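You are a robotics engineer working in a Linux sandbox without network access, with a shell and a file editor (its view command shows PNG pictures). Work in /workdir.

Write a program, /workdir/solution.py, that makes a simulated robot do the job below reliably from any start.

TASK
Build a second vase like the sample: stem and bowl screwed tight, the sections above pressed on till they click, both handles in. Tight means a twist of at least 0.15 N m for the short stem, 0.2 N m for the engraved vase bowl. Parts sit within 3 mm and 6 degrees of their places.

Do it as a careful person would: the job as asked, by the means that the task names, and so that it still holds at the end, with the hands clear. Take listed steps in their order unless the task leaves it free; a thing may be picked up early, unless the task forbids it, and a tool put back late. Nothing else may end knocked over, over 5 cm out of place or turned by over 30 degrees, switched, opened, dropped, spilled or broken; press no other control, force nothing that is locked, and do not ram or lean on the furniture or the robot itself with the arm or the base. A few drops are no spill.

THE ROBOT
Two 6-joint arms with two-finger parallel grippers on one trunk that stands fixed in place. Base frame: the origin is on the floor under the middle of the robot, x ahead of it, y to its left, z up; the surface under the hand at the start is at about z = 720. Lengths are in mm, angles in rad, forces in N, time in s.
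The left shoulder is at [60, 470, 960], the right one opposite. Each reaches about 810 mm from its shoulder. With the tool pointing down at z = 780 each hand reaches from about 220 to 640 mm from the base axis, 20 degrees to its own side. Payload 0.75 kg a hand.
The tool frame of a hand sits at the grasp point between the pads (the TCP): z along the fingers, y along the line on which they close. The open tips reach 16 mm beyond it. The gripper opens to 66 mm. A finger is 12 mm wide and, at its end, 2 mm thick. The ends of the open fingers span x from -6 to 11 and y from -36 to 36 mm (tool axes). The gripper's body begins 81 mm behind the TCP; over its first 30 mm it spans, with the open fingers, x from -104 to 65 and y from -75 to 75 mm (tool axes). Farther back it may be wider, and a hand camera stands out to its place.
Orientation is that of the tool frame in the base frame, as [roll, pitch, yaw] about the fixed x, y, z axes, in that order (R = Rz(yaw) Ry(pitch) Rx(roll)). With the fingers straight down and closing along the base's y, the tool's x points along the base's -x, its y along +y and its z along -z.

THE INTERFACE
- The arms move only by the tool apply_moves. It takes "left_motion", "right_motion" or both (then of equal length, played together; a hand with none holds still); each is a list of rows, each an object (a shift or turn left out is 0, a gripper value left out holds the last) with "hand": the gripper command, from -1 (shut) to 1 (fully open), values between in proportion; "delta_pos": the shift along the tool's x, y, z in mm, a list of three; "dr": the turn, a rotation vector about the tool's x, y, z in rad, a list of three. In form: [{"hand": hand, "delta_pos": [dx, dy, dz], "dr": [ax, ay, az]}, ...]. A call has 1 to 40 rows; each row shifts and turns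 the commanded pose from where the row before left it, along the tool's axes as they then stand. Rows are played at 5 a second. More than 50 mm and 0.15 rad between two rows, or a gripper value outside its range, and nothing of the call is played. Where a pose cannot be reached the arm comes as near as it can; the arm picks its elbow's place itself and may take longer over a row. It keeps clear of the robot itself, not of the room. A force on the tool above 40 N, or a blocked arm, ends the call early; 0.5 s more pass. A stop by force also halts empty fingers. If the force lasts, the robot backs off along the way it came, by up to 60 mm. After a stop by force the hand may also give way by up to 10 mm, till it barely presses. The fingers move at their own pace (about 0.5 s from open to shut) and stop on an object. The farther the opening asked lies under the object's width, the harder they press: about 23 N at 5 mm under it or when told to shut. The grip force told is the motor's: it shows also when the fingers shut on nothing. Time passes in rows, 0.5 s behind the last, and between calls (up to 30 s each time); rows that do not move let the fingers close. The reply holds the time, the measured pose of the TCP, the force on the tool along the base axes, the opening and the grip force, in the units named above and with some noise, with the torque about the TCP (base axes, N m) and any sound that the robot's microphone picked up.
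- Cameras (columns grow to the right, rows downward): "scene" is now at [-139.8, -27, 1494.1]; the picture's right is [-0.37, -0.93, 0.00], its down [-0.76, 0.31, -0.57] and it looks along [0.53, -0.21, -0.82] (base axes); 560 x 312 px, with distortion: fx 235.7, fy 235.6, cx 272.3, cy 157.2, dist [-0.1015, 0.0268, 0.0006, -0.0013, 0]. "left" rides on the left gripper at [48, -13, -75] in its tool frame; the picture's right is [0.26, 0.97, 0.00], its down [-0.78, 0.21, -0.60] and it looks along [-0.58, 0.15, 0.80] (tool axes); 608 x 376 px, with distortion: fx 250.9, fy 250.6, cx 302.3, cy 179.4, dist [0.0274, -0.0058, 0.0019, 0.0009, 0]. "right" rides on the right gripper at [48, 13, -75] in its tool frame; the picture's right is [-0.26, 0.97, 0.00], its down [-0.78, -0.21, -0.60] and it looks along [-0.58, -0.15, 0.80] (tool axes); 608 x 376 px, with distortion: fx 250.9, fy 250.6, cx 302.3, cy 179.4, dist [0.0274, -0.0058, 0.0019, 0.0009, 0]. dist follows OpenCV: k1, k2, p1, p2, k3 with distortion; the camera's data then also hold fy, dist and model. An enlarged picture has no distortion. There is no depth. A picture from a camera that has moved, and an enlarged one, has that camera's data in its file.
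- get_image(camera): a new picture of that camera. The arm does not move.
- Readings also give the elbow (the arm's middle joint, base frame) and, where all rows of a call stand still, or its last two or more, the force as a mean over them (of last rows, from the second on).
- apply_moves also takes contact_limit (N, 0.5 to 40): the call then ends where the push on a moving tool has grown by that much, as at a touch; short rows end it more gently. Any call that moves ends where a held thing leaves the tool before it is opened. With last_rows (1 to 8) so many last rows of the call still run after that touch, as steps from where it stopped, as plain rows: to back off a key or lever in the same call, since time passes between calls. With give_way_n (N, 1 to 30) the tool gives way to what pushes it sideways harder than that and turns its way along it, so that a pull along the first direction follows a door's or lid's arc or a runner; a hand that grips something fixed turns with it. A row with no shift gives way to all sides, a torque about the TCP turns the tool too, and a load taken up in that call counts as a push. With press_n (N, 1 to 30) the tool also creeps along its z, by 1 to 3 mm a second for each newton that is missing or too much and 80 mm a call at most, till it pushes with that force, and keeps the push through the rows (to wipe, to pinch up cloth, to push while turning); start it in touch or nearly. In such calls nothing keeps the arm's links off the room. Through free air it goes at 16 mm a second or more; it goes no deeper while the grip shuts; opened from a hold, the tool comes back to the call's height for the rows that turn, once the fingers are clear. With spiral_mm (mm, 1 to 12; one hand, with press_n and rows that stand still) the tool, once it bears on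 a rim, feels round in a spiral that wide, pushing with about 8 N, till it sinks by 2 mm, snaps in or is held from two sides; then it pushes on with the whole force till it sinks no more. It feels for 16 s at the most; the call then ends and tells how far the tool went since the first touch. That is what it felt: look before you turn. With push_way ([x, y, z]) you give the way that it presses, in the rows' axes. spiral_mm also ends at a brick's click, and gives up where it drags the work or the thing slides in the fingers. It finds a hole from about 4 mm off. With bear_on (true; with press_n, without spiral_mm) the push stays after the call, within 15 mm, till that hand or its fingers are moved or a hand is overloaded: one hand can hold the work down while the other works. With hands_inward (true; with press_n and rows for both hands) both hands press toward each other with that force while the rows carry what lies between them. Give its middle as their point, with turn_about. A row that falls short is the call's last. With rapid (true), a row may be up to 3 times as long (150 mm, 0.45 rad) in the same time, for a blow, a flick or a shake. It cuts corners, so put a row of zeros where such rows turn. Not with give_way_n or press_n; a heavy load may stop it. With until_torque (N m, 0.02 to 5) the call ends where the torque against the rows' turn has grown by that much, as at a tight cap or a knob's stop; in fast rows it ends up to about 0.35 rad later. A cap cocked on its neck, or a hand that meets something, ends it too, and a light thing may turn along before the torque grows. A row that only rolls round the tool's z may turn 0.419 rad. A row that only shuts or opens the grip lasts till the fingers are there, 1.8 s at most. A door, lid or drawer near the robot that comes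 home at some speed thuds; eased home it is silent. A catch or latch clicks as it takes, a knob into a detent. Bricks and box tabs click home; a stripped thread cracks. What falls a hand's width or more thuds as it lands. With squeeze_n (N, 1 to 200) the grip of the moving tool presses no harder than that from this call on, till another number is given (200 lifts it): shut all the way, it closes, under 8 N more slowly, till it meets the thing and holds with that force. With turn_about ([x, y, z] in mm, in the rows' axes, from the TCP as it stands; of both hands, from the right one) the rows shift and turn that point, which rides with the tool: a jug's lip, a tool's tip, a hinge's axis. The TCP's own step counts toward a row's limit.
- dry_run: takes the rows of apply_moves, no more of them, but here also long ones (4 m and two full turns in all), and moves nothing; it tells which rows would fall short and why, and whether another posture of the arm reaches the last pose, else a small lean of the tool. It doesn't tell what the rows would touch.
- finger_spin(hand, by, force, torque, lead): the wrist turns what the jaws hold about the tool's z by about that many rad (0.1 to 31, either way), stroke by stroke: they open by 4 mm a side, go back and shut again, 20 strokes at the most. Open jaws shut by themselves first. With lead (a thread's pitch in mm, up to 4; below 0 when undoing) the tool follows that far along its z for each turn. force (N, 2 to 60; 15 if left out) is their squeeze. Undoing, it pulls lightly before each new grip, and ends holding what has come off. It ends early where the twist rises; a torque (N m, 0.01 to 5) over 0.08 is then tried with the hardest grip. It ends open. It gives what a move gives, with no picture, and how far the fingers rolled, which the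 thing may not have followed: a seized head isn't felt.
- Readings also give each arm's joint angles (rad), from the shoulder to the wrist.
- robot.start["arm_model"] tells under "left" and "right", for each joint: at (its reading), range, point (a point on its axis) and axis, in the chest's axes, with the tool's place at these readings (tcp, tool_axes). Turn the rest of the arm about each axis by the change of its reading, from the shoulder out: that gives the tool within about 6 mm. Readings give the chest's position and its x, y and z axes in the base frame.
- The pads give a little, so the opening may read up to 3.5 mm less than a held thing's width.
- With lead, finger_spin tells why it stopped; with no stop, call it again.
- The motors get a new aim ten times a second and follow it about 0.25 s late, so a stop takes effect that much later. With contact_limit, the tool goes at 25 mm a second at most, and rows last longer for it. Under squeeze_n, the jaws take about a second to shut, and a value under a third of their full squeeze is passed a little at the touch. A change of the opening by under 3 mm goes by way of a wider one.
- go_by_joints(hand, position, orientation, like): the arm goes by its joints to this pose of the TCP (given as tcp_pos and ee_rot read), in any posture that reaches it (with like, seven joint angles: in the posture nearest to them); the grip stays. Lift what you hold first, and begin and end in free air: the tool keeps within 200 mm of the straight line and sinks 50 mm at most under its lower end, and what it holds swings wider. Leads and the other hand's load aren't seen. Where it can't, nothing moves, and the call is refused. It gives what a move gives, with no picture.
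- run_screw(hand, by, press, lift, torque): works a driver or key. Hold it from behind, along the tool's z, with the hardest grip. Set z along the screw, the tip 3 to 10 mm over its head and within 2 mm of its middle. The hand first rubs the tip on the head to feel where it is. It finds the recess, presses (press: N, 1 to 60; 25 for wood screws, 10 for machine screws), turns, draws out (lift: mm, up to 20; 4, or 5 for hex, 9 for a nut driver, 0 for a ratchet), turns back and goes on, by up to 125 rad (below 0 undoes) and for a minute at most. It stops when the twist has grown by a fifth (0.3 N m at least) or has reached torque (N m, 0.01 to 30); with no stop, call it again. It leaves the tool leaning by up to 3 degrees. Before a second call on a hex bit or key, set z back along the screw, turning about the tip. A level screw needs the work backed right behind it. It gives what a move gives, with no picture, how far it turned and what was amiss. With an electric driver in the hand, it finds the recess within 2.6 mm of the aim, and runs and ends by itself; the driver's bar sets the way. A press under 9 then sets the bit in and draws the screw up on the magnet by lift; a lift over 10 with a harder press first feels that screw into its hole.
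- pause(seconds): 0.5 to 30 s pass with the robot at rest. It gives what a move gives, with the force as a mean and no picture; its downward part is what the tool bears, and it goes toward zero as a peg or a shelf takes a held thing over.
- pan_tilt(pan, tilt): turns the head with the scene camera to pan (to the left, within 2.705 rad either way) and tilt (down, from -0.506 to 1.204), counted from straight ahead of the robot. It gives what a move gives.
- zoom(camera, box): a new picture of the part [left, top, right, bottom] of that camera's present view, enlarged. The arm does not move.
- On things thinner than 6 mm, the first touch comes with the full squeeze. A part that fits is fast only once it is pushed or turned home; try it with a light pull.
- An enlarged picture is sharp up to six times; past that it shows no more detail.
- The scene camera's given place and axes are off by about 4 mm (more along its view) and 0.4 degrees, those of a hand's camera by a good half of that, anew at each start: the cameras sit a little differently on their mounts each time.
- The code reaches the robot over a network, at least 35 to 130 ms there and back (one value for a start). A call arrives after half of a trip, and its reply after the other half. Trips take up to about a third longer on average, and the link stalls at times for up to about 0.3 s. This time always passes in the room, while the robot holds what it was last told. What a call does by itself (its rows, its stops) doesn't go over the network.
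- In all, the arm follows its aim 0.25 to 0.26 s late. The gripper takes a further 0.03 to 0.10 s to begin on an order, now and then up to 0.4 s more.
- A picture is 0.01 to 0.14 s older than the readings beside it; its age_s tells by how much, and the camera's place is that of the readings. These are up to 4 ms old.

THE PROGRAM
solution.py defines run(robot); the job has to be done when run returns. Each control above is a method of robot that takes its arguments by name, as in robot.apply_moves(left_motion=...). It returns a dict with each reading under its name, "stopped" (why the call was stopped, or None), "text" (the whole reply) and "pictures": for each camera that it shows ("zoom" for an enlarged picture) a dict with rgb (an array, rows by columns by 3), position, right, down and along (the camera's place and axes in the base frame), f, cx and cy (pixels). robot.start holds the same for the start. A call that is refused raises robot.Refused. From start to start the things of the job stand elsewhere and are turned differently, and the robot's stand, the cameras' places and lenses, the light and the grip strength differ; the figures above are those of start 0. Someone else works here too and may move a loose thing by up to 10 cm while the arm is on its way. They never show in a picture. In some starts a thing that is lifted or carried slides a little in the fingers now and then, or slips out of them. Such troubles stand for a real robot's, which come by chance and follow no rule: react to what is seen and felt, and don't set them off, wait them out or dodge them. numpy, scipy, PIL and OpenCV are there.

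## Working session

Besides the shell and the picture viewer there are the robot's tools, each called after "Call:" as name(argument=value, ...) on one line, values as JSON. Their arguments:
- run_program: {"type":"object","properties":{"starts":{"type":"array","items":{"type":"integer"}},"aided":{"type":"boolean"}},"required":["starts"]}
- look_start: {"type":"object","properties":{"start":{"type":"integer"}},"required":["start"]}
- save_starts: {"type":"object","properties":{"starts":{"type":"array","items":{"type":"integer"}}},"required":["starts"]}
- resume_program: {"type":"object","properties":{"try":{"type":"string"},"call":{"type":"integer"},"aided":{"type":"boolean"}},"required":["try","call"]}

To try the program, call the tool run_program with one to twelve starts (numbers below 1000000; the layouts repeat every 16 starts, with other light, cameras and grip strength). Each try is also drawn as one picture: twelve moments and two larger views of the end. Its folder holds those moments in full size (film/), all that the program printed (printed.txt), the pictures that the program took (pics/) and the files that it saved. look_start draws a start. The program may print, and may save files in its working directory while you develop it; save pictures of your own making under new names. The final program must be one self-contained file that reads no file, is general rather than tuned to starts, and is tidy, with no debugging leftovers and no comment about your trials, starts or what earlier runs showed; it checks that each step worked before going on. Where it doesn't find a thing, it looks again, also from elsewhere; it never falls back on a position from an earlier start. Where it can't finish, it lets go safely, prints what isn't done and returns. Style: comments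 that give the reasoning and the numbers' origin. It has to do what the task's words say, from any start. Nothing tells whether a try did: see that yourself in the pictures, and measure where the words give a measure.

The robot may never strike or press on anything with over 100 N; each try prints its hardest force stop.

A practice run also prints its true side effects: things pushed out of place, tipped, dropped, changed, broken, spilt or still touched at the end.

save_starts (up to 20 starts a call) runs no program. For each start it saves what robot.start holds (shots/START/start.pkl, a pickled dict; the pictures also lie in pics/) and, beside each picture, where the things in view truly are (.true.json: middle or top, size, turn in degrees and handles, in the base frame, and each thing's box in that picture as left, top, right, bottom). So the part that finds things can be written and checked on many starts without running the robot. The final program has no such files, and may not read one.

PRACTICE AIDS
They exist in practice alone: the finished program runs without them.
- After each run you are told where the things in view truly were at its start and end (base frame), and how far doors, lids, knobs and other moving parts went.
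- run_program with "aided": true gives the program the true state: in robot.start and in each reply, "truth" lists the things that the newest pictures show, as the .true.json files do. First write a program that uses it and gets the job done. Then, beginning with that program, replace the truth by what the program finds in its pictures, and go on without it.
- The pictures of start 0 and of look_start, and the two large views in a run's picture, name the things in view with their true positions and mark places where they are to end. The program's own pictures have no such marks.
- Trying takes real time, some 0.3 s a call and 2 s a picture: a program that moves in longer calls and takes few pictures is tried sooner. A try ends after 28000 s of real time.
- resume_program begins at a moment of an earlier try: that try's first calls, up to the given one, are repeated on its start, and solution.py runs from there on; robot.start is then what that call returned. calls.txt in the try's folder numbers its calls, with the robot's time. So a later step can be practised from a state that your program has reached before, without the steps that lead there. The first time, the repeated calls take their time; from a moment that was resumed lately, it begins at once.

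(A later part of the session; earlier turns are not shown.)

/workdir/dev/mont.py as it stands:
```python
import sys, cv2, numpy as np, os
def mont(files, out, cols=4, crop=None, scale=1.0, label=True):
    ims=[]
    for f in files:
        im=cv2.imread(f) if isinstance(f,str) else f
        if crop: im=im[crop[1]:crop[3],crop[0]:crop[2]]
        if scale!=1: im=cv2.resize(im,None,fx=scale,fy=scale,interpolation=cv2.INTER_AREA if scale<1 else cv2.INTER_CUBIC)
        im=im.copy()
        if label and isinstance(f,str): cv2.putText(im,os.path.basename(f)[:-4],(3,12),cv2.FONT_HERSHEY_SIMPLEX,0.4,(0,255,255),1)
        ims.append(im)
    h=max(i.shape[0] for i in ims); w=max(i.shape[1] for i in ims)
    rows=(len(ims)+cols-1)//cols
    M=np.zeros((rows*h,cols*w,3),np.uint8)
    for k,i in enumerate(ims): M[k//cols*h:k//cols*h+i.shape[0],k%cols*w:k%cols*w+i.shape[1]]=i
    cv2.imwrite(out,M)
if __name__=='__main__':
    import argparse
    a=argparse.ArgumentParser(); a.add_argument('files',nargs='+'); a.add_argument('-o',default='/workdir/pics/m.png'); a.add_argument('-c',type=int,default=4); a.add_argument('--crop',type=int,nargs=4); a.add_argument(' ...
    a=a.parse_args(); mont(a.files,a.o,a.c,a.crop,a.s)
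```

View /workdir/pics/m.png

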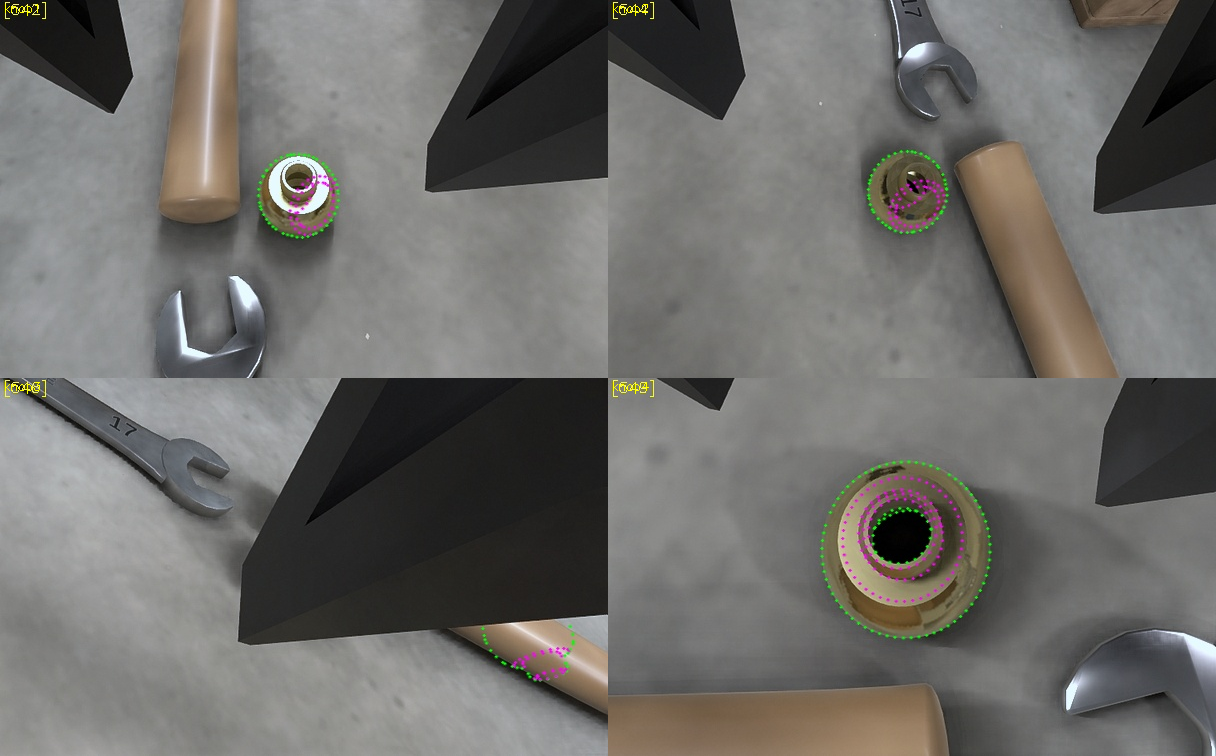

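```bash
cd /workdir; for r in 49 52 54; do echo "=== $r"; grep -n -A400 "DROP 1[01]" runs/036_start$r/log.txt | grep -v "settle\|watch\|skim\|#.*heard\|track\|orbit" | cut -c1-210 | head -95; done
```

```text
=== 49
358: 731 1482  DROP 10 [353.   9. 827.] vase [385. 128. 722.]
360- 733 1487  TROUBLE dropped on purpose _dropping < go < come_over < insert < add_handle < logged
361- 733 1487  RECOVER
362- 740 1495    confirm sample True match 0.59 moved [-0.  0. -0.] err [5.6 4.2]
363- 740 1495    confirm block True match 0.74 moved [-0.6  2.8 -0.9] err [4.1 4.1]
364- 740 1495    confirm sign True match 1.03 moved [-0.  0.  0.] err [2.5 5.1]
365- 740 1495    confirm foot True match 0.71 moved [-0.1 -1.4 -1.4] err [2.3 5. ]
366- 740 1495    seek found [('handle', [340.0, 6.0, 736.0], 'tilt 84')] missing []
367- 740 1495   examine handle {}
368- 743 1536    seek found [('handle', [349.0, 6.0, 725.0], 'tilt 92')] missing []
369- 743 1536   take handle left lean 1.23 cost 1.7
370- 745 1552    confirm handle True match 0.71 moved [-1.1 -1.3 -1. ] err 
372- 758 1568       lower 41.7 [ 0.1  -0.59  1.98] F [-8.6 14.8 19.8]
373- 759 1570       close gap 9.1 of 7.3 hold [50.98 -8.47 13.25]
374- 760 1572   hand_over handle from left
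375- 761 1572       regard 0.36 [-0.56  8.43 -4.2 ] [-10.4  -4.6   6.5]
376- 761 1572    meeting cost 1.4 [430.47 -36.38 929.32] [ 0.5  -0.21 -0.84]
378- 763 1579       regard 0.96 [-1.45  5.16  2.21] [15.6  6.1 -0.4]
380- 766 1588       disagree [ 0.66 -3.78 -1.79] [0.6 1.1 0.1] change [ 0.66 -3.78 -1.79] last 0.43 [177.  33.]
382- 769 1594       disagree [ 0.15 -2.59 -2.43] [ 0.4  1.1 -0.2] change [-0.53  1.2  -0.64] last 0.47 [159.  34.]
384- 772 1598       disagree [ 0.2  -3.06 -2.69] [ 0.4  0.8 -0.7] change [ 0.03 -0.46 -0.26] last 0.55 [144.  39.]
385- 776 1605       close gap 7.0 of 7.3 hold [40.49 -2.21 77.93]
386- 781 1619       regard 0.67 [ 7.08 -1.19  1.15] [ 2.6  2.7 -0. ]
389- 785 1641       regard 0.67 [ 6.44  1.32 -1.87] [-1.3  6.9  0.1]
390- 788 1643     observe first vase 597:0.82 top 5:0.12 fing 0.35 part 229:0.66 slid [ 0.2 -1.2 -0.5] vase [-0.5 -2.2 -5.7] cam [ 0.8  1.1 -3.7] rel [ -7.9  -15.05] z 171.4 tilt 1.6
392- 793 1649     observe  vase 614:0.79 top 8:0.24 fing 0.35 part 223:0.63 slid [-2.6 -0.5 -1.9] vase [-0.2 -0.7  0.9] cam [ 0.6  0.1 -3. ] rel [0.94 0.29] z 161.4 tilt 4.3
394- 807 1666     observe  vase 612:0.81 top 7:0.16 fing 0.37 part 194:0.64 slid [-2.6  0.1  3.9] vase [-0.1  0.9 -1.5] cam [ 0.3  1.1 -4.3] rel [2.   3.11] z 159.0 tilt 5.8
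396- 813 1674     observe  vase 622:0.81 top 3:0.00 fing 0.40 part 199:0.60 slid [-3.2 -0.5  3.1] vase [ 1.   0.4 -0.6] cam [ 1.2  1.5 -5.1] rel [0.91 3.06] z 157.4 tilt 4.7
398- 822 1686     observe  vase 650:0.83 top 1:0.00 fing 0.42 part 245:0.82 slid [-2.7  0.4  1.5] vase [-0.2  0.3  0.1] cam [ 1.1  1.7 -5. ] rel [0.74 2.63] z 160.0 tilt 4.5
400- 839 1715     observe  vase 665:0.85 top 5:0.20 fing 0.39 part 243:0.77 slid [ 1.  -1.3 -0.4] vase [-0.9  0.9  0.2] cam [ 0.7  2.7 -4.7] rel [ 1.29 -2.8 ] z 159.1 tilt 1.4
401- 839 1715  TROUBLE the part does not come to rest over its place insert < add_handle < logged
402- 839 1715  RECOVER
405- 843 1721       regard 0.65 [ 2.37  0.13 -6.33] [-0.6  4.7 -2.3]
406- 846 1724     observe first vase 684:0.80 top 0:0.00 fing 0.38 part 253:0.77 slid [-3.8  0.2  6.8] vase [ 0.9 -0.4 -0.4] cam [ 1.3  2.3 -5.1] rel [-7.88 -9.06] z 162.7 tilt 6.3
408- 859 1744     observe  vase 668:0.79 top 6:0.16 fing 0.39 part 245:0.80 slid [0.7 0.4 0.3] vase [-0.5  0.2 -0.1] cam [ 0.9  2.4 -5.2] rel [-0.49 -0.42] z 158.9 tilt 1.7
409- 865 1753       lower 14.6 [0.73 2.25 0.22] F [1.6 2.8 1.9]
410- 867 1753     observe  vase 683:0.77 top 0:0.00 fing 0.38 part 156:0.85 slid [ 2.3  0.4 -0.3] vase [-0.3  0.3 -0.1] cam [ 0.8  2.8 -5.6] rel [-0.6   0.06] z 143.7 tilt 0.5
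411- 870 1759 STEP 14 put in the second handle real 2380
413- 879 1792     observe first vase 707:0.56 top 46:0.74 fing 0.38 vase [ 5.4 -2.1 -0.3] cam [ 5.9  1.7 -1.1]
414- 879 1792  TROUBLE the pictures do not show the vase and its part where they should be observe < observe < grip_top < turn_vase < add_handle < logged
415- 879 1792  RECOVER
416- 890 1815    confirm sample True match 0.59 moved [ 0.  0. -0.] err [5.6 4.2]
417- 890 1815    confirm block True match 0.73 moved [-0.  0.  0.] err [4.1 4.1]
418- 890 1815    confirm sign True match 1.03 moved [-0.  0. -0.] err [2.4 5.1]
419- 890 1815    confirm foot True match 0.64 moved [-4.1  5.1  7.6] err [1.9 5.1]
421- 898 1841     observe first vase 709:0.81 top 37:0.65 fing 0.57 vase [0.6 1.2 2. ] cam [3.8 3.6 7.7] rel [ 0.13 -0.04] z 244.2 tilt 0.7
423- 904 1850       lower 8.4 [-0.67 -0.1  -0.59] F [ 2.9 -2.6  1. ]
424- 905 1853       close gap 53.7 of 52.1 hold [ -0.01   3.92 296.  ]
426- 911 1863    lug error -0.35
427- 911 1863   take handle right lean 0.65 cost 1.3
428- 914 1881    confirm block True match 0.79 moved [ 2.8 -0.  -0.2] err [6.9 4.1]
430- 920 1890       lower 17.1 [ 0.08  0.75 -0.06] F [0.4 0.1 1. ]
431- 921 1891       close gap 7.1 of 7.3 hold [44.75 -1.46 74.12]
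432- 923 1894       block match 0.76 z -1
433- 923 1894       block match 0.00 z 19
435: 926 1912  DROP 11 [367. -88. 753.] vase [389. 118. 723.]
436- 928 1917  TROUBLE dropped on purpose _dropping < go < come_over < insert < add_handle < logged
437- 928 1917  RECOVER
438- 936 1926    confirm sample True match 0.59 moved [ 0. -0. -0.] err [5.6 4.2]
439- 936 1926    confirm block True match 0.76 moved [-2.7 -0.8  0.1] err [4.2 4.3]
440- 936 1926    confirm sign True match 1.04 moved [ 0. -0. -0.] err [2.5 5.1]
441- 936 1926    confirm foot True match 0.42 moved [-3.7  9.7 -3.8] err [2.6 5.5]
442- 936 1926    seek found [('handle', [391.0, -51.0, 725.0], 'tilt 91')] missing []
443- 936 1926   examine handle {}
444- 943 1980    joint 3 views 0.51@92 0.38@90 0.32@105 0.21@101 0.16@110 0.14@121 0.13@79
445- 943 1980    seek found [('handle', [392.0, -51.0, 722.0], 'tilt 92')] missing []
447- 951 2023     observe first vase 682:0.74 top 0:0.00 fing 0.53 vase [-0.5  1.1  3.4] cam [4.1 3.4 7.4] rel [ 0.14 -0.03] z 244.4 tilt 0.9
449- 957 2035       lower 9.2 [-0.47  0.15  0.48] F [ 4.3 -4.1  2.6]
450- 958 2038       close gap 53.8 of 52.1 hold [  1.39   0.08 298.32]
452- 964 2046    lug error 1.72
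454- 969 2056     observe first vase 701:0.50 top 7:0.00 fing 0.38 vase [  3.   -1.8 -10.8] cam [10.3  5.1 -4.1]
455- 969 2056  TROUBLE the pictures do not show the vase and its part where they should be observe < observe < grip_top < turn_vase < add_handle < logged
456- 969 2056  RECOVER
457- 979 2078    confirm sample True match 0.59 moved [-0.1  0.   0.1] err [5.6 4.3]
458- 979 2078    confirm block True match 0.75 moved [ 0. -0. -0.] err [4.2 4.3]
459- 979 2078    confirm sign True match 1.04 moved [-0.  0. -0.] err [2.5 5.1]
460- 979 2078    confirm foot True match 0.34 moved [-4.   3.9  7. ] err [3.6 5.2]
461- 979 2078    seek found [('handle', [391.0, -51.0, 725.0], 'tilt 91')] missing []
462- 979 2078   examine handle {}
463- 985 2129    joint 3 views 0.76@91 0.23@89 0.22@105 0.20@88 0.19@77 0.17@101 0.15@110
464- 985 2129    seek found [('handle', [394.0, -54.0, 721.0], 'tilt 91')] missing []
466- 991 2164     observe first vase 696:0.61 top 8:0.24 fing 0.60 vase [-0.4  0.7  4. ] cam [6.  4.9 6.6] rel [-1.2  -1.46] z 243.6 tilt 0.4
468- 996 2172       lower 9.0 [-0.63  0.23  0.07] F [ 4.2 -4.2  1. ]
469- 997 2175       close gap 54.2 of 52.1 hold [  3.42   0.59 296.38]
471- 999 2180 # apply_moves stopped in row 3 (left hand): the held thing left the tool; the commanded pose is now the measured one
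472-1000 2181  TROUBLE the left arm stopped: stopped in row 3 (left hand): the held thing left the tool; the commanded pose is now the measured one play < send < press < press < leave_top < turn_vase
473-1000 2181  RECOVER
474-1001 2182 # apply_moves stopped in row 4 (left hand): the held thing left the tool; the commanded pose is now the measured one
475-1012 2204    confirm sample True match 0.59 moved [ 0.  -0.  -0.1] err [5.6 4.2]
476-1012 2204    confirm block True match 0.74 moved [ 0.  -0.  -0.1] err [4.3 4.3]
477-1012 2204    confirm sign True match 1.04 moved [ 0.  0. -0.] err [2.5 5.1]
478-1012 2204    seek found [('handle', [391.0, -51.0, 725.0], 'tilt 91'), ('foot', [385.0, 110.0, 742.0], 'tilt 0')] missing []
479-1012 2204   examine handle {}
480-1019 2260    joint 3 views 0.60@91 0.43@90 0.28@105 0.25@106 0.22@125 0.20@91 0.15@125
481-1019 2260    seek found [('handle', [395.0, -51.0, 721.0], 'tilt 91')] missing []
=== 52
344: 759 1516  DROP 11 [357. -56. 770.] vase [367. 105. 722.]
345- 761 1521  TROUBLE dropped on purpose _dropping < go < come_over < insert < add_handle < logged
346- 761 1521  RECOVER
347- 768 1529    confirm sample True match 0.57 moved [ 0.1 -0.  -0. ] err [4.6 0.1]
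348- 768 1529    confirm block True match 0.78 moved [ 2.4 -0.  -0.2] err [3.3 1.3]
349- 768 1529    confirm sign True match 1.03 moved [-0.  0.  0.] err [1.5 1.2]
350- 768 1529    confirm foot True match 0.64 moved [ 0.2  3.2 -1.2] err [1.7 1.5]
351- 768 1529    seek found [('handle', [391.0, -79.0, 735.0], 'tilt 83')] missing []
352- 768 1529   examine handle {}
353- 775 1579    joint 3 views 0.20@82 0.15@80 0.14@87 0.12@90 0.10@89 0.10@88 0.09@54
354- 775 1579    seek found [] missing ['handle']
355- 775 1579    on top set() match -0.00
356- 777 1602    seek found [] missing ['handle']
357- 779 1608    seek found [] missing ['handle']
358- 781 1625    seek found [('handle', [400.0, -89.0, 736.0], 'tilt 76')] missing []
359- 781 1625   examine handle {}
360- 787 1660    joint 3 views 0.45@91 0.33@102 0.28@105 0.13@84 0.13@125 0.10@87 0.10@90
361- 787 1660    seek found [('handle', [401.0, -77.0, 718.0], 'tilt 91')] missing []
363- 794 1701     observe first vase 738:0.80 top 29:0.55 fing 0.89 vase [-0.6  1.3  1.4] cam [0.  2.6 1.4] rel [0.49 0.26] z 244.0 tilt 1.1
365- 799 1709       lower 8.9 [-1.3   1.13  0.02] F [ 3.8 -3.5  1.1]
366- 800 1713       close gap 53.8 of 52.1 hold [  1.11   1.55 296.55]
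368- 806 1722    lug error 0.28
369- 806 1722   take handle right lean -0.91 cost 2.9
370- 809 1734    confirm handle True match 0.82 moved [ 2.6 -3.   3.1] err 
372- 820 1750       lower 39.5 [-1.82 -1.38  2.8 ] F [-15.2 -18.8  27.1]
373- 820 1750  TROUBLE something is in the way of the right hand lower < lower < seize < seize < take < add_handle
374- 820 1750  RECOVER
375- 832 1774    confirm sample True match 0.57 moved [ 0.1 -0.1 -0.1] err [4.7 0.1]
376- 832 1774    confirm block True match 0.77 moved [-0.  0. -0.] err [3.3 1.3]
377- 832 1774    confirm sign True match 1.03 moved [ 0. -0. -0.] err [1.5 1.2]
378- 832 1774    confirm foot True match 0.65 moved [-2.9  1.  -1.4] err [2.  1.6]
379- 832 1774    seek found [('handle', [391.0, -79.0, 735.0], 'tilt 84')] missing []
380- 832 1774   examine handle {}
381- 839 1828    joint 3 views 0.52@90 0.40@91 0.30@102 0.24@109 0.22@77 0.17@115 0.16@102
382- 839 1828    seek found [('handle', [400.0, -82.0, 721.0], 'tilt 90')] missing []
383- 839 1828   take handle right lean -0.92 cost 2.9
384- 841 1859    confirm handle True match 0.86 moved [1.1 2.1 2.5] err 
386- 853 1874       lower 39.0 [-1.57 -0.63  1.93] F [-13.1 -16.1  21.8]
387- 854 1876       close gap 7.9 of 7.3 hold [-19.32   5.65  14.18]
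388- 855 1877   hand_over handle from right
389- 856 1877       regard 0.93 [-5.25  4.77 -2.34] [-2.2 -0.4  5.5]
390- 856 1877    meeting cost 3.1 [ 331.97 -122.11  945.62] [-0.37  0.75 -0.54]
392- 859 1890       regard 0.96 [-0.28 -0.28 -0.2 ] [-0.5  0.8  0.6]
394- 863 1900       disagree [0.76 2.96 4.91] [-0.5 -0.2  0.1] change [0.76 2.96 4.91] last 0.90 [155. 146.]
396- 866 1906       disagree [1.17 3.04 5.35] [-0.3 -0.2 -0. ] change [0.41 0.08 0.44] last 0.89 [149. 137.]
398- 869 1909       disagree [-0.04 -0.81  1.34] [ 0.  -0.2 -0.2] change [-1.21 -3.86 -4.01] last 0.87 [152. 137.]
399- 873 1916       close gap 7.1 of 7.3 hold [44.78  0.7  74.23]
400- 877 1927       regard 0.96 [-1.44  0.68  2.84] [-0.6 -1.8  0.2]
403- 882 1954       regard 0.98 [-0.11 -0.34 -1.5 ] [-0.6 -0.7 -1.8]
404- 885 1956     observe first vase 784:0.86 top 84:0.79 fing 0.97 part 258:0.92 slid [ 0.5  0.1 -1.4] vase [ 2.1 -0.7  0.3] cam [ 1.  -0.9  0.7] rel [-18.95  13.84] z 166.1 tilt 1.6
406- 910 1991     observe  vase 678:0.86 top 84:0.79 fing 0.98 part 271:0.93 slid [ 0.2 -0.1  0.5] vase [ 0.7 -0.  -0.1] cam [ 1.4 -0.9  0.8] rel [-2.12  0.13] z 156.9 tilt 1.6
408- 916 1998     observe  vase 655:0.86 top 83:0.77 fing 0.99 part 266:0.91 slid [-0.  -0.1  0.1] vase [ 0.2  0.1 -0.3] cam [ 1.7 -0.7  0.4] rel [-0.59  0.24] z 158.7 tilt 1.8
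409- 923 2007       lower 14.4 [ 0.34 -0.89  0.45] F [ 0.6 -1.6  2.2]
410- 925 2007     observe  vase 712:0.86 top 72:0.78 fing 0.91 part 225:0.92 slid [-0.  -0.1 -0.1] vase [-0.3 -0.3  0.5] cam [ 1.6 -0.6  0.9] rel [ 0.33 -0.58] z 144.4 tilt 2.1
411- 928 2014 STEP 15 put the block back real 2848
412- 928 2014 STEP 16 check the vase real 2848
413- 932 2031    confirm foot True match 0.63 moved [-3.6  0.3  0.1] err [1.8 1.9]
414- 932 2031 END real 2861 cpu 343
=== 54
```

```bash
cd /workdir; for r in 54; do echo "=== $r"; awk '$1>=780' runs/036_start$r/log.txt | grep -v "settle\|watch\|skim\|#.*heard\|track\|orbit\|confirm s\|confirm block" | cut -c1-190 | head -70; done
```

```text
=== 54
 780 1612     observe first vase 707:0.76 top 74:0.38 fing 0.78 vase [-1.3  0.6  2.1] cam [-0.7  1.6  0.2] rel [0.34 0.18] z 243.8 tilt 0.7
 785 1620       lower 7.5 [-0.05 -1.28 -0.6 ] F [0.3 0.  1. ]
 786 1623       close gap 53.9 of 52.1 hold [  1.35  -0.06 294.33]
 792 1630    lug error 0.19
 792 1630   take handle right lean 0.55 cost 1.5
 800 1650       lower 16.8 [-1.12  0.47 -0.43] F [ 1.  -0.4  2.1]
 801 1652       close gap 7.3 of 7.3 hold [39.86  0.32 77.84]
 803 1654       block match 0.82 z 2
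 803 1654       block match 0.03 z 21
 806 1672  TROUBLE the right hand lost its load play < send < follow < _dropping < go < come_over
 806 1672  RECOVER
 814 1682    confirm foot True match 0.60 moved [ 0.8 -2.3 -2.9] err [-2.8  2.7]
 814 1682    seek found [('handle', [303.0, -26.0, 725.0], 'tilt 92')] missing []
 814 1682   examine handle {}
 821 1733    joint 3 views 0.79@91 0.28@102 0.21@76 0.20@109 0.19@89 0.15@100 0.13@118
 821 1733    seek found [('handle', [305.0, -29.0, 722.0], 'tilt 91')] missing []
 821 1733   take handle left lean -0.68 cost 1.6
 826 1780    confirm handle True match 0.81 moved [-0.7  3.1  1.2] err 
 839 1798       lower 42.0 [-0.81  0.74  2.34] F [-10.1  20.5  23.5]
 839 1798  TROUBLE something is in the way of the left hand lower < lower < seize < seize < take < add_handle
 839 1798  RECOVER
 848 1814    confirm foot True match 0.59 moved [ 0.1  0.  -0.1] err [-2.7  2.7]
 848 1814    seek found [('handle', [303.0, -26.0, 725.0], 'tilt 92')] missing []
 848 1814   examine handle {}
 855 1865    joint 3 views 0.73@91 0.23@83 0.22@101 0.18@75 0.14@99 0.14@87 0.13@102
 855 1865    seek found [('handle', [301.0, -27.0, 723.0], 'tilt 91')] missing []
 855 1865   take handle left lean -0.84 cost 2.0
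 859 1905    confirm handle True match 0.80 moved [3.7 2.1 0.8] err 
 876 1932       lower 39.8 [-0.95  1.18  2.62] F [-7.6 15.5 20.2]
 876 1932  TROUBLE something is in the way of the left hand lower < lower < seize < seize < take < add_handle
 876 1932  RECOVER
 885 1948    confirm foot True match 0.59 moved [-0.  -0.   0.1] err [-2.7  2.7]
 885 1948    seek found [('handle', [303.0, -26.0, 725.0], 'tilt 91')] missing []
 885 1948   examine handle {}
 890 1993    joint 2 views 0.72@91 0.40@101 0.35@79 0.28@73 0.26@107 0.21@111 0.16@96
 890 1993    seek found [('handle', [304.0, -27.0, 722.0], 'tilt 91')] missing []
 890 1993   take handle left lean -0.68 cost 2.1
 894 2029    confirm handle True match 0.79 moved [0.4 1.8 0.6] err 
 905 2044       lower 41.2 [-1.33  0.01  2.69] F [-7.6 14.7 21.4]
 905 2044  TROUBLE something is in the way of the left hand lower < lower < seize < seize < take < add_handle
 905 2044  RECOVER
 915 2062    confirm foot True match 0.60 moved [ 0.1  0.  -0.1] err [-2.7  2.7]
 915 2062    seek found [('handle', [303.0, -27.0, 725.0], 'tilt 92')] missing []
 915 2062   examine handle {}
 921 2112    joint 3 views 0.86@91 0.31@101 0.28@81 0.18@102 0.18@89 0.17@103 0.15@115
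 921 2112    seek found [('handle', [306.0, -27.0, 723.0], 'tilt 91')] missing []
 921 2112   take handle left lean -0.84 cost 2.6
 925 2150    confirm handle True match 0.75 moved [-0.5  0.9  0.8] err 
 937 2165       lower 42.2 [-1.56  1.21  2.57] F [-9.3 20.1 22.2]
 937 2165  TROUBLE something is in the way of the left hand lower < lower < seize < seize < take < add_handle
 937 2165  RECOVER
 946 2181    confirm foot True match 0.59 moved [-0.1 -0.   0.1] err [-2.7  2.7]
 946 2181    seek found [('handle', [303.0, -27.0, 725.0], 'tilt 93')] missing []
 946 2181   examine handle {}
 953 2223    joint 3 views 0.80@91 0.39@93 0.29@77 0.21@88 0.15@105 0.14@67 0.13@55
 953 2223    seek found [('handle', [306.0, -26.0, 721.0], 'tilt 91')] missing []
 953 2223   take handle left lean -0.84 cost 2.6
 957 2262    confirm handle True match 0.79 moved [-0.8  0.7  1.9] err 
 970 2278       lower 42.1 [-0.19 -0.34  2.65] F [-8.4 16.6 22.4]
 970 2278  TROUBLE something is in the way of the left hand lower < lower < seize < seize < take < add_handle
 970 2278  RECOVER
 979 2294    confirm foot True match 0.59 moved [ 0.1 -0.  -0.2] err [-2.7  2.7]
 979 2294    seek found [('handle', [303.0, -27.0, 725.0], 'tilt 92')] missing []
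 979 2294   examine handle {}
 986 2347    joint 3 views 0.69@91 0.31@88 0.27@94 0.22@80 0.16@102 0.15@121 0.11@105
 986 2347    seek found [('handle', [305.0, -29.0, 722.0], 'tilt 91')] missing []
 986 2347   take handle left lean -0.68 cost 1.6
 991 2390    confirm handle True match 0.78 moved [0.7 3.2 0.6] err 
1007 2411       lower 41.1 [-0.49 -0.81  2.84] F [-8.8 16.5 20.8]
1007 2411  TROUBLE something is in the way of the left hand lower < lower < seize < seize < take < add_handle
```

```bash
cd /workdir; echo "=== 53"; awk '$1>=570' runs/036_start53/log.txt | grep -v "watch\|track\|confirm s\|confirm block" | cut -c1-220 | head -90
```

```text
=== 53
 575 1092    confirm foot True match 0.67 moved [-0.5 -1.9 -4.5] err [ 7.5 -0.2]
 575 1092    seek found [('handle', [298.0, -184.0, 735.0], 'tilt 103')] missing []
 575 1092   examine handle {}
 581 1141    joint 3 views 0.79@91 0.70@93 0.25@88 0.24@84 0.23@84 0.20@98 0.18@97
 581 1141    seek found [('handle', [306.0, -184.0, 723.0], 'tilt 91')] missing []
 588 1184     observe first vase 698:0.82 top 313:0.89 fing 0.57 vase [-2.5  4.   4.6] cam [-1.1  3.2 -0. ] rel [0.26 0.08] z 244.2 tilt 0.9
 591 1190       settle 3 calls [-0.76 -0.2  -1.71] [0.2 0.3 0.1] elbow 1.16
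 593 1192       lower 8.7 [-0.64  0.47  0.31] F [ 3.1 -4.6  0.7]
 594 1195       close gap 54.0 of 52.1 hold [  1.01   0.72 297.6 ]
 595 1199       orbit 2.2 [-3.62 -1.01  0.95] F [ 0.5 -2.4  0.7] tz 0.18 gap 53.0
 600 1205    lug error 0.16
 600 1205   take handle right lean 1.23 cost 3.2
 602 1214    confirm handle True match 0.78 moved [-1.  -2.1  0.9] err 
 605 1220       settle 3 calls [-0.47 -0.77 -0.91] [ 0.1 -0.1 -0. ] elbow 1.96
 615 1231       lower 40.9 [-1.18 -1.84  1.24] F [-7.4 -9.8 24. ]
 616 1232       close gap 8.8 of 7.3 hold [53.61 -2.45 13.97]
 617 1234   hand_over handle from right
 618 1234       regard 0.96 [-4.99 -1.54 -1.2 ] [-4.6  1.1 -6.2]
 618 1234    meeting cost 4.2 [ 357.27  -64.72 1061.22] [-0.28  0.75 -0.59]
 619 1244       skim 87 load height 26 max 298 end 298
 622 1254       regard 0.98 [-0.02  0.02  0.91] [-0.5 -1.5 -0.2]
 626 1264       disagree [-1.21  3.82  5.23] [-2.1 -0.5 -0.1] change [-1.21  3.82  5.23] last 0.63 [203. 113.]
 629 1269       disagree [-0.78  3.13  4.47] [-2.1 -0.6 -0.3] change [ 0.42 -0.7  -0.76] last 0.64 [172.  91.]
 633 1274       disagree [-1.12  3.15  4.06] [-2.5 -0.4 -0.3] change [-0.33  0.   -0.41] last 0.62 [146.  68.]
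 637 1282       close gap 6.9 of 7.3 hold [53.23  2.09 66.7 ]
 641 1294       regard 0.94 [0.08 1.18 4.79] [-0.8  0.1  1.2]
 641 1294       skim 138 load height 295 max 314 end 182
 646 1320       regard 0.87 [-0.39 -0.63 -2.05] [-0.4 -1.4 -0.5]
 649 1323     observe first vase 571:0.92 top 0:0.00 fing 0.53 part 248:0.88 slid [ 0.2  0.2 -0.5] vase [ 4.1  0.4 -0.2] cam [ 0.6 -1.9  1.1] rel [-15.65  14.65] z 167.2 tilt 0.1
 654 1331       settle 5 calls [ 0.11  0.32 -1.3 ] [-0.   0.   0.2] elbow 2.27
 656 1331     observe  vase 558:0.89 top 6:0.12 fing 0.69 part 248:0.90 slid [ 0.4 -0.1 -0.6] vase [0.2 0.3 0.4] cam [ 1.  -2.1  1.4] rel [-1.17  0.16] z 159.2 tilt 1.4
 663 1342       settle 7 calls [ 0.04 -0.35 -1.01] [-0.1 -0.1 -0.1] elbow 2.27
 665 1342     observe  vase 562:0.90 top 7:0.28 fing 0.71 part 244:0.91 slid [ 0.1 -0.1 -0.2] vase [-0.3  0.3 -0.1] cam [ 0.8 -1.7  1.2] rel [-0.3   0.42] z 159.4 tilt 1.4
 670 1352       stir 0.3 [ 1.15  3.25 -6.16] F [-0.4 -0.5  0.2]
 672 1354       lower 15.1 [1.25 0.83 0.49] F [0.4 0.3 1. ]
 674 1354     observe  vase 572:0.92 top 0:0.00 fing 0.67 part 229:0.89 slid [-0.5 -2.6  1.6] vase [ 0.8 -1.2  0. ] cam [ 1.6 -2.7  1.2] rel [-0.   -0.16] z 144.1 tilt 3.0
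 677 1361 STEP 14 put in the second handle real 1758
 684 1378     observe first vase 693:0.78 top 65:0.35 fing 0.55 vase [-2.5  2.9 -0. ] cam [ 0.   3.9 -0. ] rel [0.55 0.29] z 243.6 tilt 0.8
 687 1384       settle 3 calls [-0.75  0.04 -0.56] [-0.1  0.2 -0.2] elbow 1.16
 689 1386       lower 7.6 [-0.39  0.63 -0.02] F [ 3.3 -3.4  1.8]
 690 1390       close gap 54.1 of 52.1 hold [ -2.53   2.13 296.7 ]
 691 1392       orbit 1.1 [-1.16 -0.3   0.63] F [ 2.  -3.5  1.5] tz 0.21 gap 53.2
 696 1398    lug error -0.40
 696 1398   take handle right lean 0.45 cost 3.5
 703 1421       settle 4 calls [ 0.02  0.53 -1.4 ] [ 0.3 -0.2 -0.2] elbow 1.12
 706 1425       lower 17.4 [ 0.15 -0.21  0.06] F [0.8 0.  1.5]
 707 1427       close gap 7.3 of 7.3 hold [31.74 -0.4  81.43]
 709 1429       block match 0.85 z 1
 709 1429       block match 0.00 z 20
 711 1439       skim 108 load height 34 max 183 end 183
 716 1462       regard 0.98 [-2.45  0.88  3.24] [-0.1 -4.7  0.2]
 719 1464     observe first vase 899:0.76 top 64:0.25 fing 0.52 part 233:0.90 slid [ 0.2  0.  -1.4] vase [-0.8  3.7 -3.3] cam [-1.9  1.3 -5.4] rel [-14.58 -17.24] z 168.9 tilt 0.6
 724 1473       settle 5 calls [-0.26  0.23 -0.63] [0.  0.  0.1] elbow 1.34
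 726 1473     observe  vase 801:0.73 top 62:0.18 fing 0.38 part 238:0.88 slid [ 0.3 -0.2  1. ] vase [ 0.5  0.2 -0.4] cam [-0.8  1.1 -5.7] rel [-0.16 -0.66] z 158.2 tilt 1.5
 731 1483       settle 5 calls [ 0.06  0.32 -1.48] [ 0.1  0.2 -0. ] elbow 1.34
 733 1483     observe  vase 803:0.70 top 63:0.21 fing 0.41 part 237:0.88 slid [-0.   0.  -0.1] vase [-0.5 -0.   0. ] cam [-0.9  1.  -5.3] rel [ 0.18 -0.48] z 159.7 tilt 1.8
 734 1486       settle 1 calls [ 0.18  0.1  -0.65] [ 0.1  0.2 -0.4] elbow 1.34
 736 1486     observe  vase 800:0.71 top 64:0.23 fing 0.46 part 238:0.89 slid [ 0.1 -0.   0. ] vase [ 0.1  0.3 -0.1] cam [-0.6  1.2 -5.5] rel [-0.5 -0.6] z 158.9 tilt 1.7
 741 1495       settle 5 calls [-0.06 -0.   -1.11] [-0.2  0.   0.2] elbow 1.34
 743 1495     observe  vase 793:0.71 top 66:0.26 fing 0.43 part 222:0.88 slid [-0.  0.  0.] vase [-0.2 -0.   0. ] cam [-0.5  1.  -5.4] rel [ 0.07 -0.09] z 159.3 tilt 1.9
 749 1504       lower 15.0 [-0.25 -0.2  -0.06] F [0.3 0.8 0.1]
 751 1504     observe  vase 804:0.73 top 59:0.27 fing 0.39 part 162:0.88 slid [ 0.1  0.2 -0.4] vase [-0.2  0.1  0.1] cam [-0.9  1.  -5.1] rel [-0.13 -0.52] z 144.4 tilt 1.8
 753 1509 # apply_moves heard: thud, thud, thud, thud
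 754 1512 STEP 15 put the block back real 2001
 754 1512 STEP 16 check the vase real 2001
 759 1532    confirm foot True match 0.37 moved [ 0.6 -0.4 -2.4] err [ 7.9 -0.9]
 759 1532 END real 2022 cpu 176
```

```bash
cd /workdir; export OMP_NUM_THREADS=1 OPENBLAS_NUM_THREADS=1; (OV=/tmp/ov python3 dev/replay.py 036_start53 14 17 own 2>&1 | tail -3; ls /tmp/ov) & (echo "=== 50"; awk '$1>=620' runs/036_start50/log.txt | grep -v "watch\|track\|confirm s\|confirm block\|settle\|skim" | cut -c1-220 | head -80); wait
```

```text
=== 50
 627 1224    confirm foot True match 0.74 moved [ 2.8  0.9 -4.3] err [-2.2  0. ]
 627 1224    seek found [('handle', [388.0, -33.0, 725.0], 'tilt 90')] missing []
 627 1224   examine handle {}
 631 1271    joint 2 views 0.90@91 0.38@91 0.37@102 0.36@84 0.33@102 0.28@87 0.22@99
 631 1271    seek found [('handle', [392.0, -33.0, 720.0], 'tilt 91')] missing []
 638 1312     observe first vase 677:0.83 top 314:0.91 fing 0.72 vase [-2.9 -1.3  4.8] cam [-0.3  1.7  4.6] rel [0.18 0.08] z 243.7 tilt 0.4
 643 1320       lower 8.4 [-0.65  0.77 -0.6 ] F [ 2.3 -4.1  1. ]
 644 1324       close gap 53.9 of 52.1 hold [  4.32   2.42 295.48]
 645 1327       orbit 2.1 [-3.45 -2.    0.48] F [ 2.3 -4.3  1.3] tz 0.2 gap 53.1
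 650 1333    lug error 0.20
 650 1333   take handle right lean -1.45 cost 3.6
 653 1348    confirm handle True match 0.82 moved [-1.1  1.8  1.9] err 
 667 1366       lower 41.5 [-0.44  1.23  1.84] F [-6.  -8.  13.6]
 668 1367       close gap 8.7 of 7.3 hold [-43.17  -7.23  13.31]
 669 1369   hand_over handle from right
 670 1369       regard 0.82 [-4.82 -3.01  6.25] [ 6.2  6.7 -2.5]
 670 1369    meeting cost 3.3 [345.48 -83.84 971.41] [ 0.01  0.89 -0.45]
 674 1392       regard 0.92 [ 0.01  3.35 -7.01] [-4.6 -5.4 -2.7]
 678 1405       disagree [-2.24  0.86  3.86] [-1.6 -0.4 -0.3] change [-2.24  0.86  3.86] last 0.81 [165. 156.]
 681 1411       disagree [-0.91 -0.03  2.02] [-2.4  0.7 -0.4] change [ 1.34 -0.9  -1.86] last 0.76 [154. 130.]
 684 1415       disagree [-0.03 -0.07  2.24] [-0.9 -0.6  0.8] change [ 0.87 -0.06  0.22] last 0.76 [206. 179.]
 686 1420       close gap 7.1 of 7.3 hold [37.78 -0.31 78.2 ]
 690 1430       regard 1.00 [-2.5  -0.41  1.68] [ 0.6 -1.9 -0.9]
 695 1454       regard 0.82 [-2.67  1.92  9.71] [ -2.6 -10.9  -3.1]
 698 1457     observe first vase 822:0.94 top 0:0.00 fing 0.94 part 239:0.89 slid [  3.1  -1.6 -10.9] vase [-2.3  0.3 -1.7] cam [-0.3 -0.2  2.5] rel [-15.92  16.5 ] z 178.7 tilt 9.6
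 704 1465     observe  vase 670:0.96 top 0:0.00 fing 0.96 part 246:0.89 slid [0.5 0.  0.4] vase [ 0.7 -0.3  0.5] cam [ 0.6 -0.5  2.6] rel [-1.14  0.42] z 158.0 tilt 1.4
 714 1479     observe  vase 664:0.96 top 0:0.00 fing 0.94 part 256:0.92 slid [-0.1  0.2  0.1] vase [ 0.3  0.  -0.1] cam [ 1.  -0.6  2.7] rel [-0.1   0.05] z 160.7 tilt 2.0
 722 1489       lower 16.5 [-0.01  0.41 -0.46] F [-0.3  0.8  2.6]
 724 1489     observe  vase 718:0.95 top 0:0.00 fing 0.90 part 165:0.95 slid [ 0.2 -0.4 -0.5] vase [-0.3  0.6  0.2] cam [0.3 0.3 3.2] rel [ 0.18 -0.24] z 144.0 tilt 2.3
 727 1496 STEP 14 put in the second handle real 2007
 733 1510     observe first vase 628:0.84 top 46:0.54 fing 0.71 vase [-3.2  0.1  1.7] cam [-0.2  2.1  4.3] rel [0.28 0.09] z 243.5 tilt 0.6
 738 1519       lower 7.6 [-0.48 -0.5   0.53] F [ 2.2 -3.5  0.9]
 739 1522       close gap 54.1 of 52.1 hold [  5.61   2.23 295.98]
 740 1525       orbit 1.3 [-1.82 -0.97  0.16] F [ 0.6 -0.6  0. ] tz 0.13 gap 53.2
 745 1530    lug error -0.20
 745 1530   take handle right lean 0.55 cost 1.4
 753 1549       lower 16.1 [-0.2   0.21  0.  ] F [0.8 1.1 0.8]
 754 1550       close gap 7.3 of 7.3 hold [38.58 -1.06 78.6 ]
 756 1553       block match 0.64 z -3
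 756 1553       block match 0.01 z 17
 762 1582       regard 0.93 [-1.75  0.1  -0.56] [ 0.8 -3.6 -0.7]
 765 1584     observe first vase 758:0.80 top 59:0.25 fing 0.28 part 258:0.91 slid [ 0.3  0.1 -0.3] vase [ 0.6 -1.9 -3.3] cam [-1.9  1.3 -2.4] rel [-13.71 -13.65] z 168.0 tilt 0.4
 786 1615     observe  vase 701:0.77 top 59:0.22 fing 0.35 part 254:0.92 slid [0.2 0.1 0.3] vase [0.5 0.1 0.3] cam [-1.8  1.1 -2.2] rel [-0.78 -0.45] z 156.6 tilt 1.5
 797 1631     observe  vase 694:0.79 top 59:0.24 fing 0.33 part 249:0.92 slid [ 0.   0.  -0.2] vase [ 0.6 -0.7 -0.2] cam [-1.3  0.9 -2.5] rel [-0.93  0.08] z 159.7 tilt 1.5
 823 1668     observe  vase 679:0.78 top 58:0.34 fing 0.35 part 250:0.91 slid [0.2 0.1 0.2] vase [ 0.5 -0.1  0. ] cam [-1.5  1.1 -2.6] rel [-0.52  0.08] z 158.0 tilt 2.0
 843 1697     observe  vase 689:0.79 top 59:0.27 fing 0.36 part 251:0.90 slid [-0.1  0.1  0.1] vase [ 0.4 -0.1  0.3] cam [-1.1  0.8 -2.3] rel [-0.41  0.2 ] z 158.0 tilt 1.5
 856 1715     observe  vase 688:0.79 top 59:0.32 fing 0.35 part 252:0.91 slid [-0.   0.1 -0.1] vase [-0.8  0.4  0.2] cam [-1.2  0.8 -2.1] rel [ 0.49 -0.7 ] z 157.2 tilt 1.5
 856 1715  TROUBLE the part does not come to rest over its place insert < add_handle < logged
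 856 1715  RECOVER
 860 1722       regard 0.87 [-1.2  -0.26  1.43] [ 0.4 -5.6 -0. ]
 863 1725     observe first vase 786:0.82 top 60:0.30 fing 0.23 part 252:0.91 slid [ 0.8  0.3 -1.6] vase [-1.2  1.4 -0.4] cam [-1.4  1.7 -2.5] rel [ -9.49 -18.77] z 167.9 tilt 3.6
 884 1758     observe  vase 693:0.79 top 60:0.32 fing 0.38 part 249:0.90 slid [ 0.2 -0.1 -0.1] vase [ 0.9 -1.4  0.1] cam [-1.3  0.7 -2.3] rel [-0.93  0.66] z 159.9 tilt 1.4
 897 1776     observe  vase 690:0.78 top 59:0.29 fing 0.35 part 253:0.89 slid [0.3 0.  0.1] vase [ 0.7 -0.2  0.3] cam [-1.3  0.9 -2.2] rel [-1.24 -0.08] z 158.3 tilt 1.7
 910 1794     observe  vase 683:0.80 top 58:0.28 fing 0.33 part 249:0.91 slid [-0.   0.1  0.1] vase [-0.4  0.  -0.2] cam [-1.3  0.7 -2.4] rel [ 0.43 -0.37] z 158.6 tilt 1.9
 913 1796     observe  vase 690:0.79 top 59:0.29 fing 0.33 part 252:0.90 slid [ 0. -0. -0.] vase [ 0.2 -0.   0. ] cam [-1.2  0.8 -2.4] rel [-0.18 -0.12] z 158.0 tilt 1.8
 919 1805       lower 13.7 [-1.18  0.92  0.  ] F [0.6 0.1 1.2]
 921 1805     observe  vase 752:0.78 top 52:0.38 fing 0.38 part 162:0.91 slid [ 0.1  0.1 -0.1] vase [-0.9  0.7  0.6] cam [-0.9  0.6 -1.8] rel [-0.63  0.39] z 143.8 tilt 1.5
 923 1810 # apply_moves heard: thud, thud
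 924 1812 STEP 15 put the block back real 2529
 924 1812 STEP 16 check the vase real 2529
 928 1830    confirm foot True match 0.36 moved [-1.1  1.1 -2.1] err [-2.3 -0.2]
 928 1830 END real 2549 cpu 218
The vase is built.
 759 1532 END real 16 cpu 17
0683_observe.jpg
0684_observe.jpg
0699_pin_down.jpg
0709_pin_down.jpg
0716_track.jpg
0718_observe.jpg
0719_observe.jpg
0725_observe.jpg
0726_observe.jpg
0732_observe.jpg
0733_observe.jpg
0735_observe.jpg
0736_observe.jpg
0742_observe.jpg
0743_observe.jpg
0750_observe.jpg
0751_observe.jpg
0759_pin_down.jpg
log.txt
```

```bash
cd /workdir; python3 dev/mont.py /tmp/ov/0683_observe.jpg /tmp/ov/0684_observe.jpg /tmp/ov/0742_observe.jpg /tmp/ov/0743_observe.jpg /tmp/ov/0750_observe.jpg /tmp/ov/0759_pin_down.jpg -c 2 -s 1
```

```text
(no output)
```

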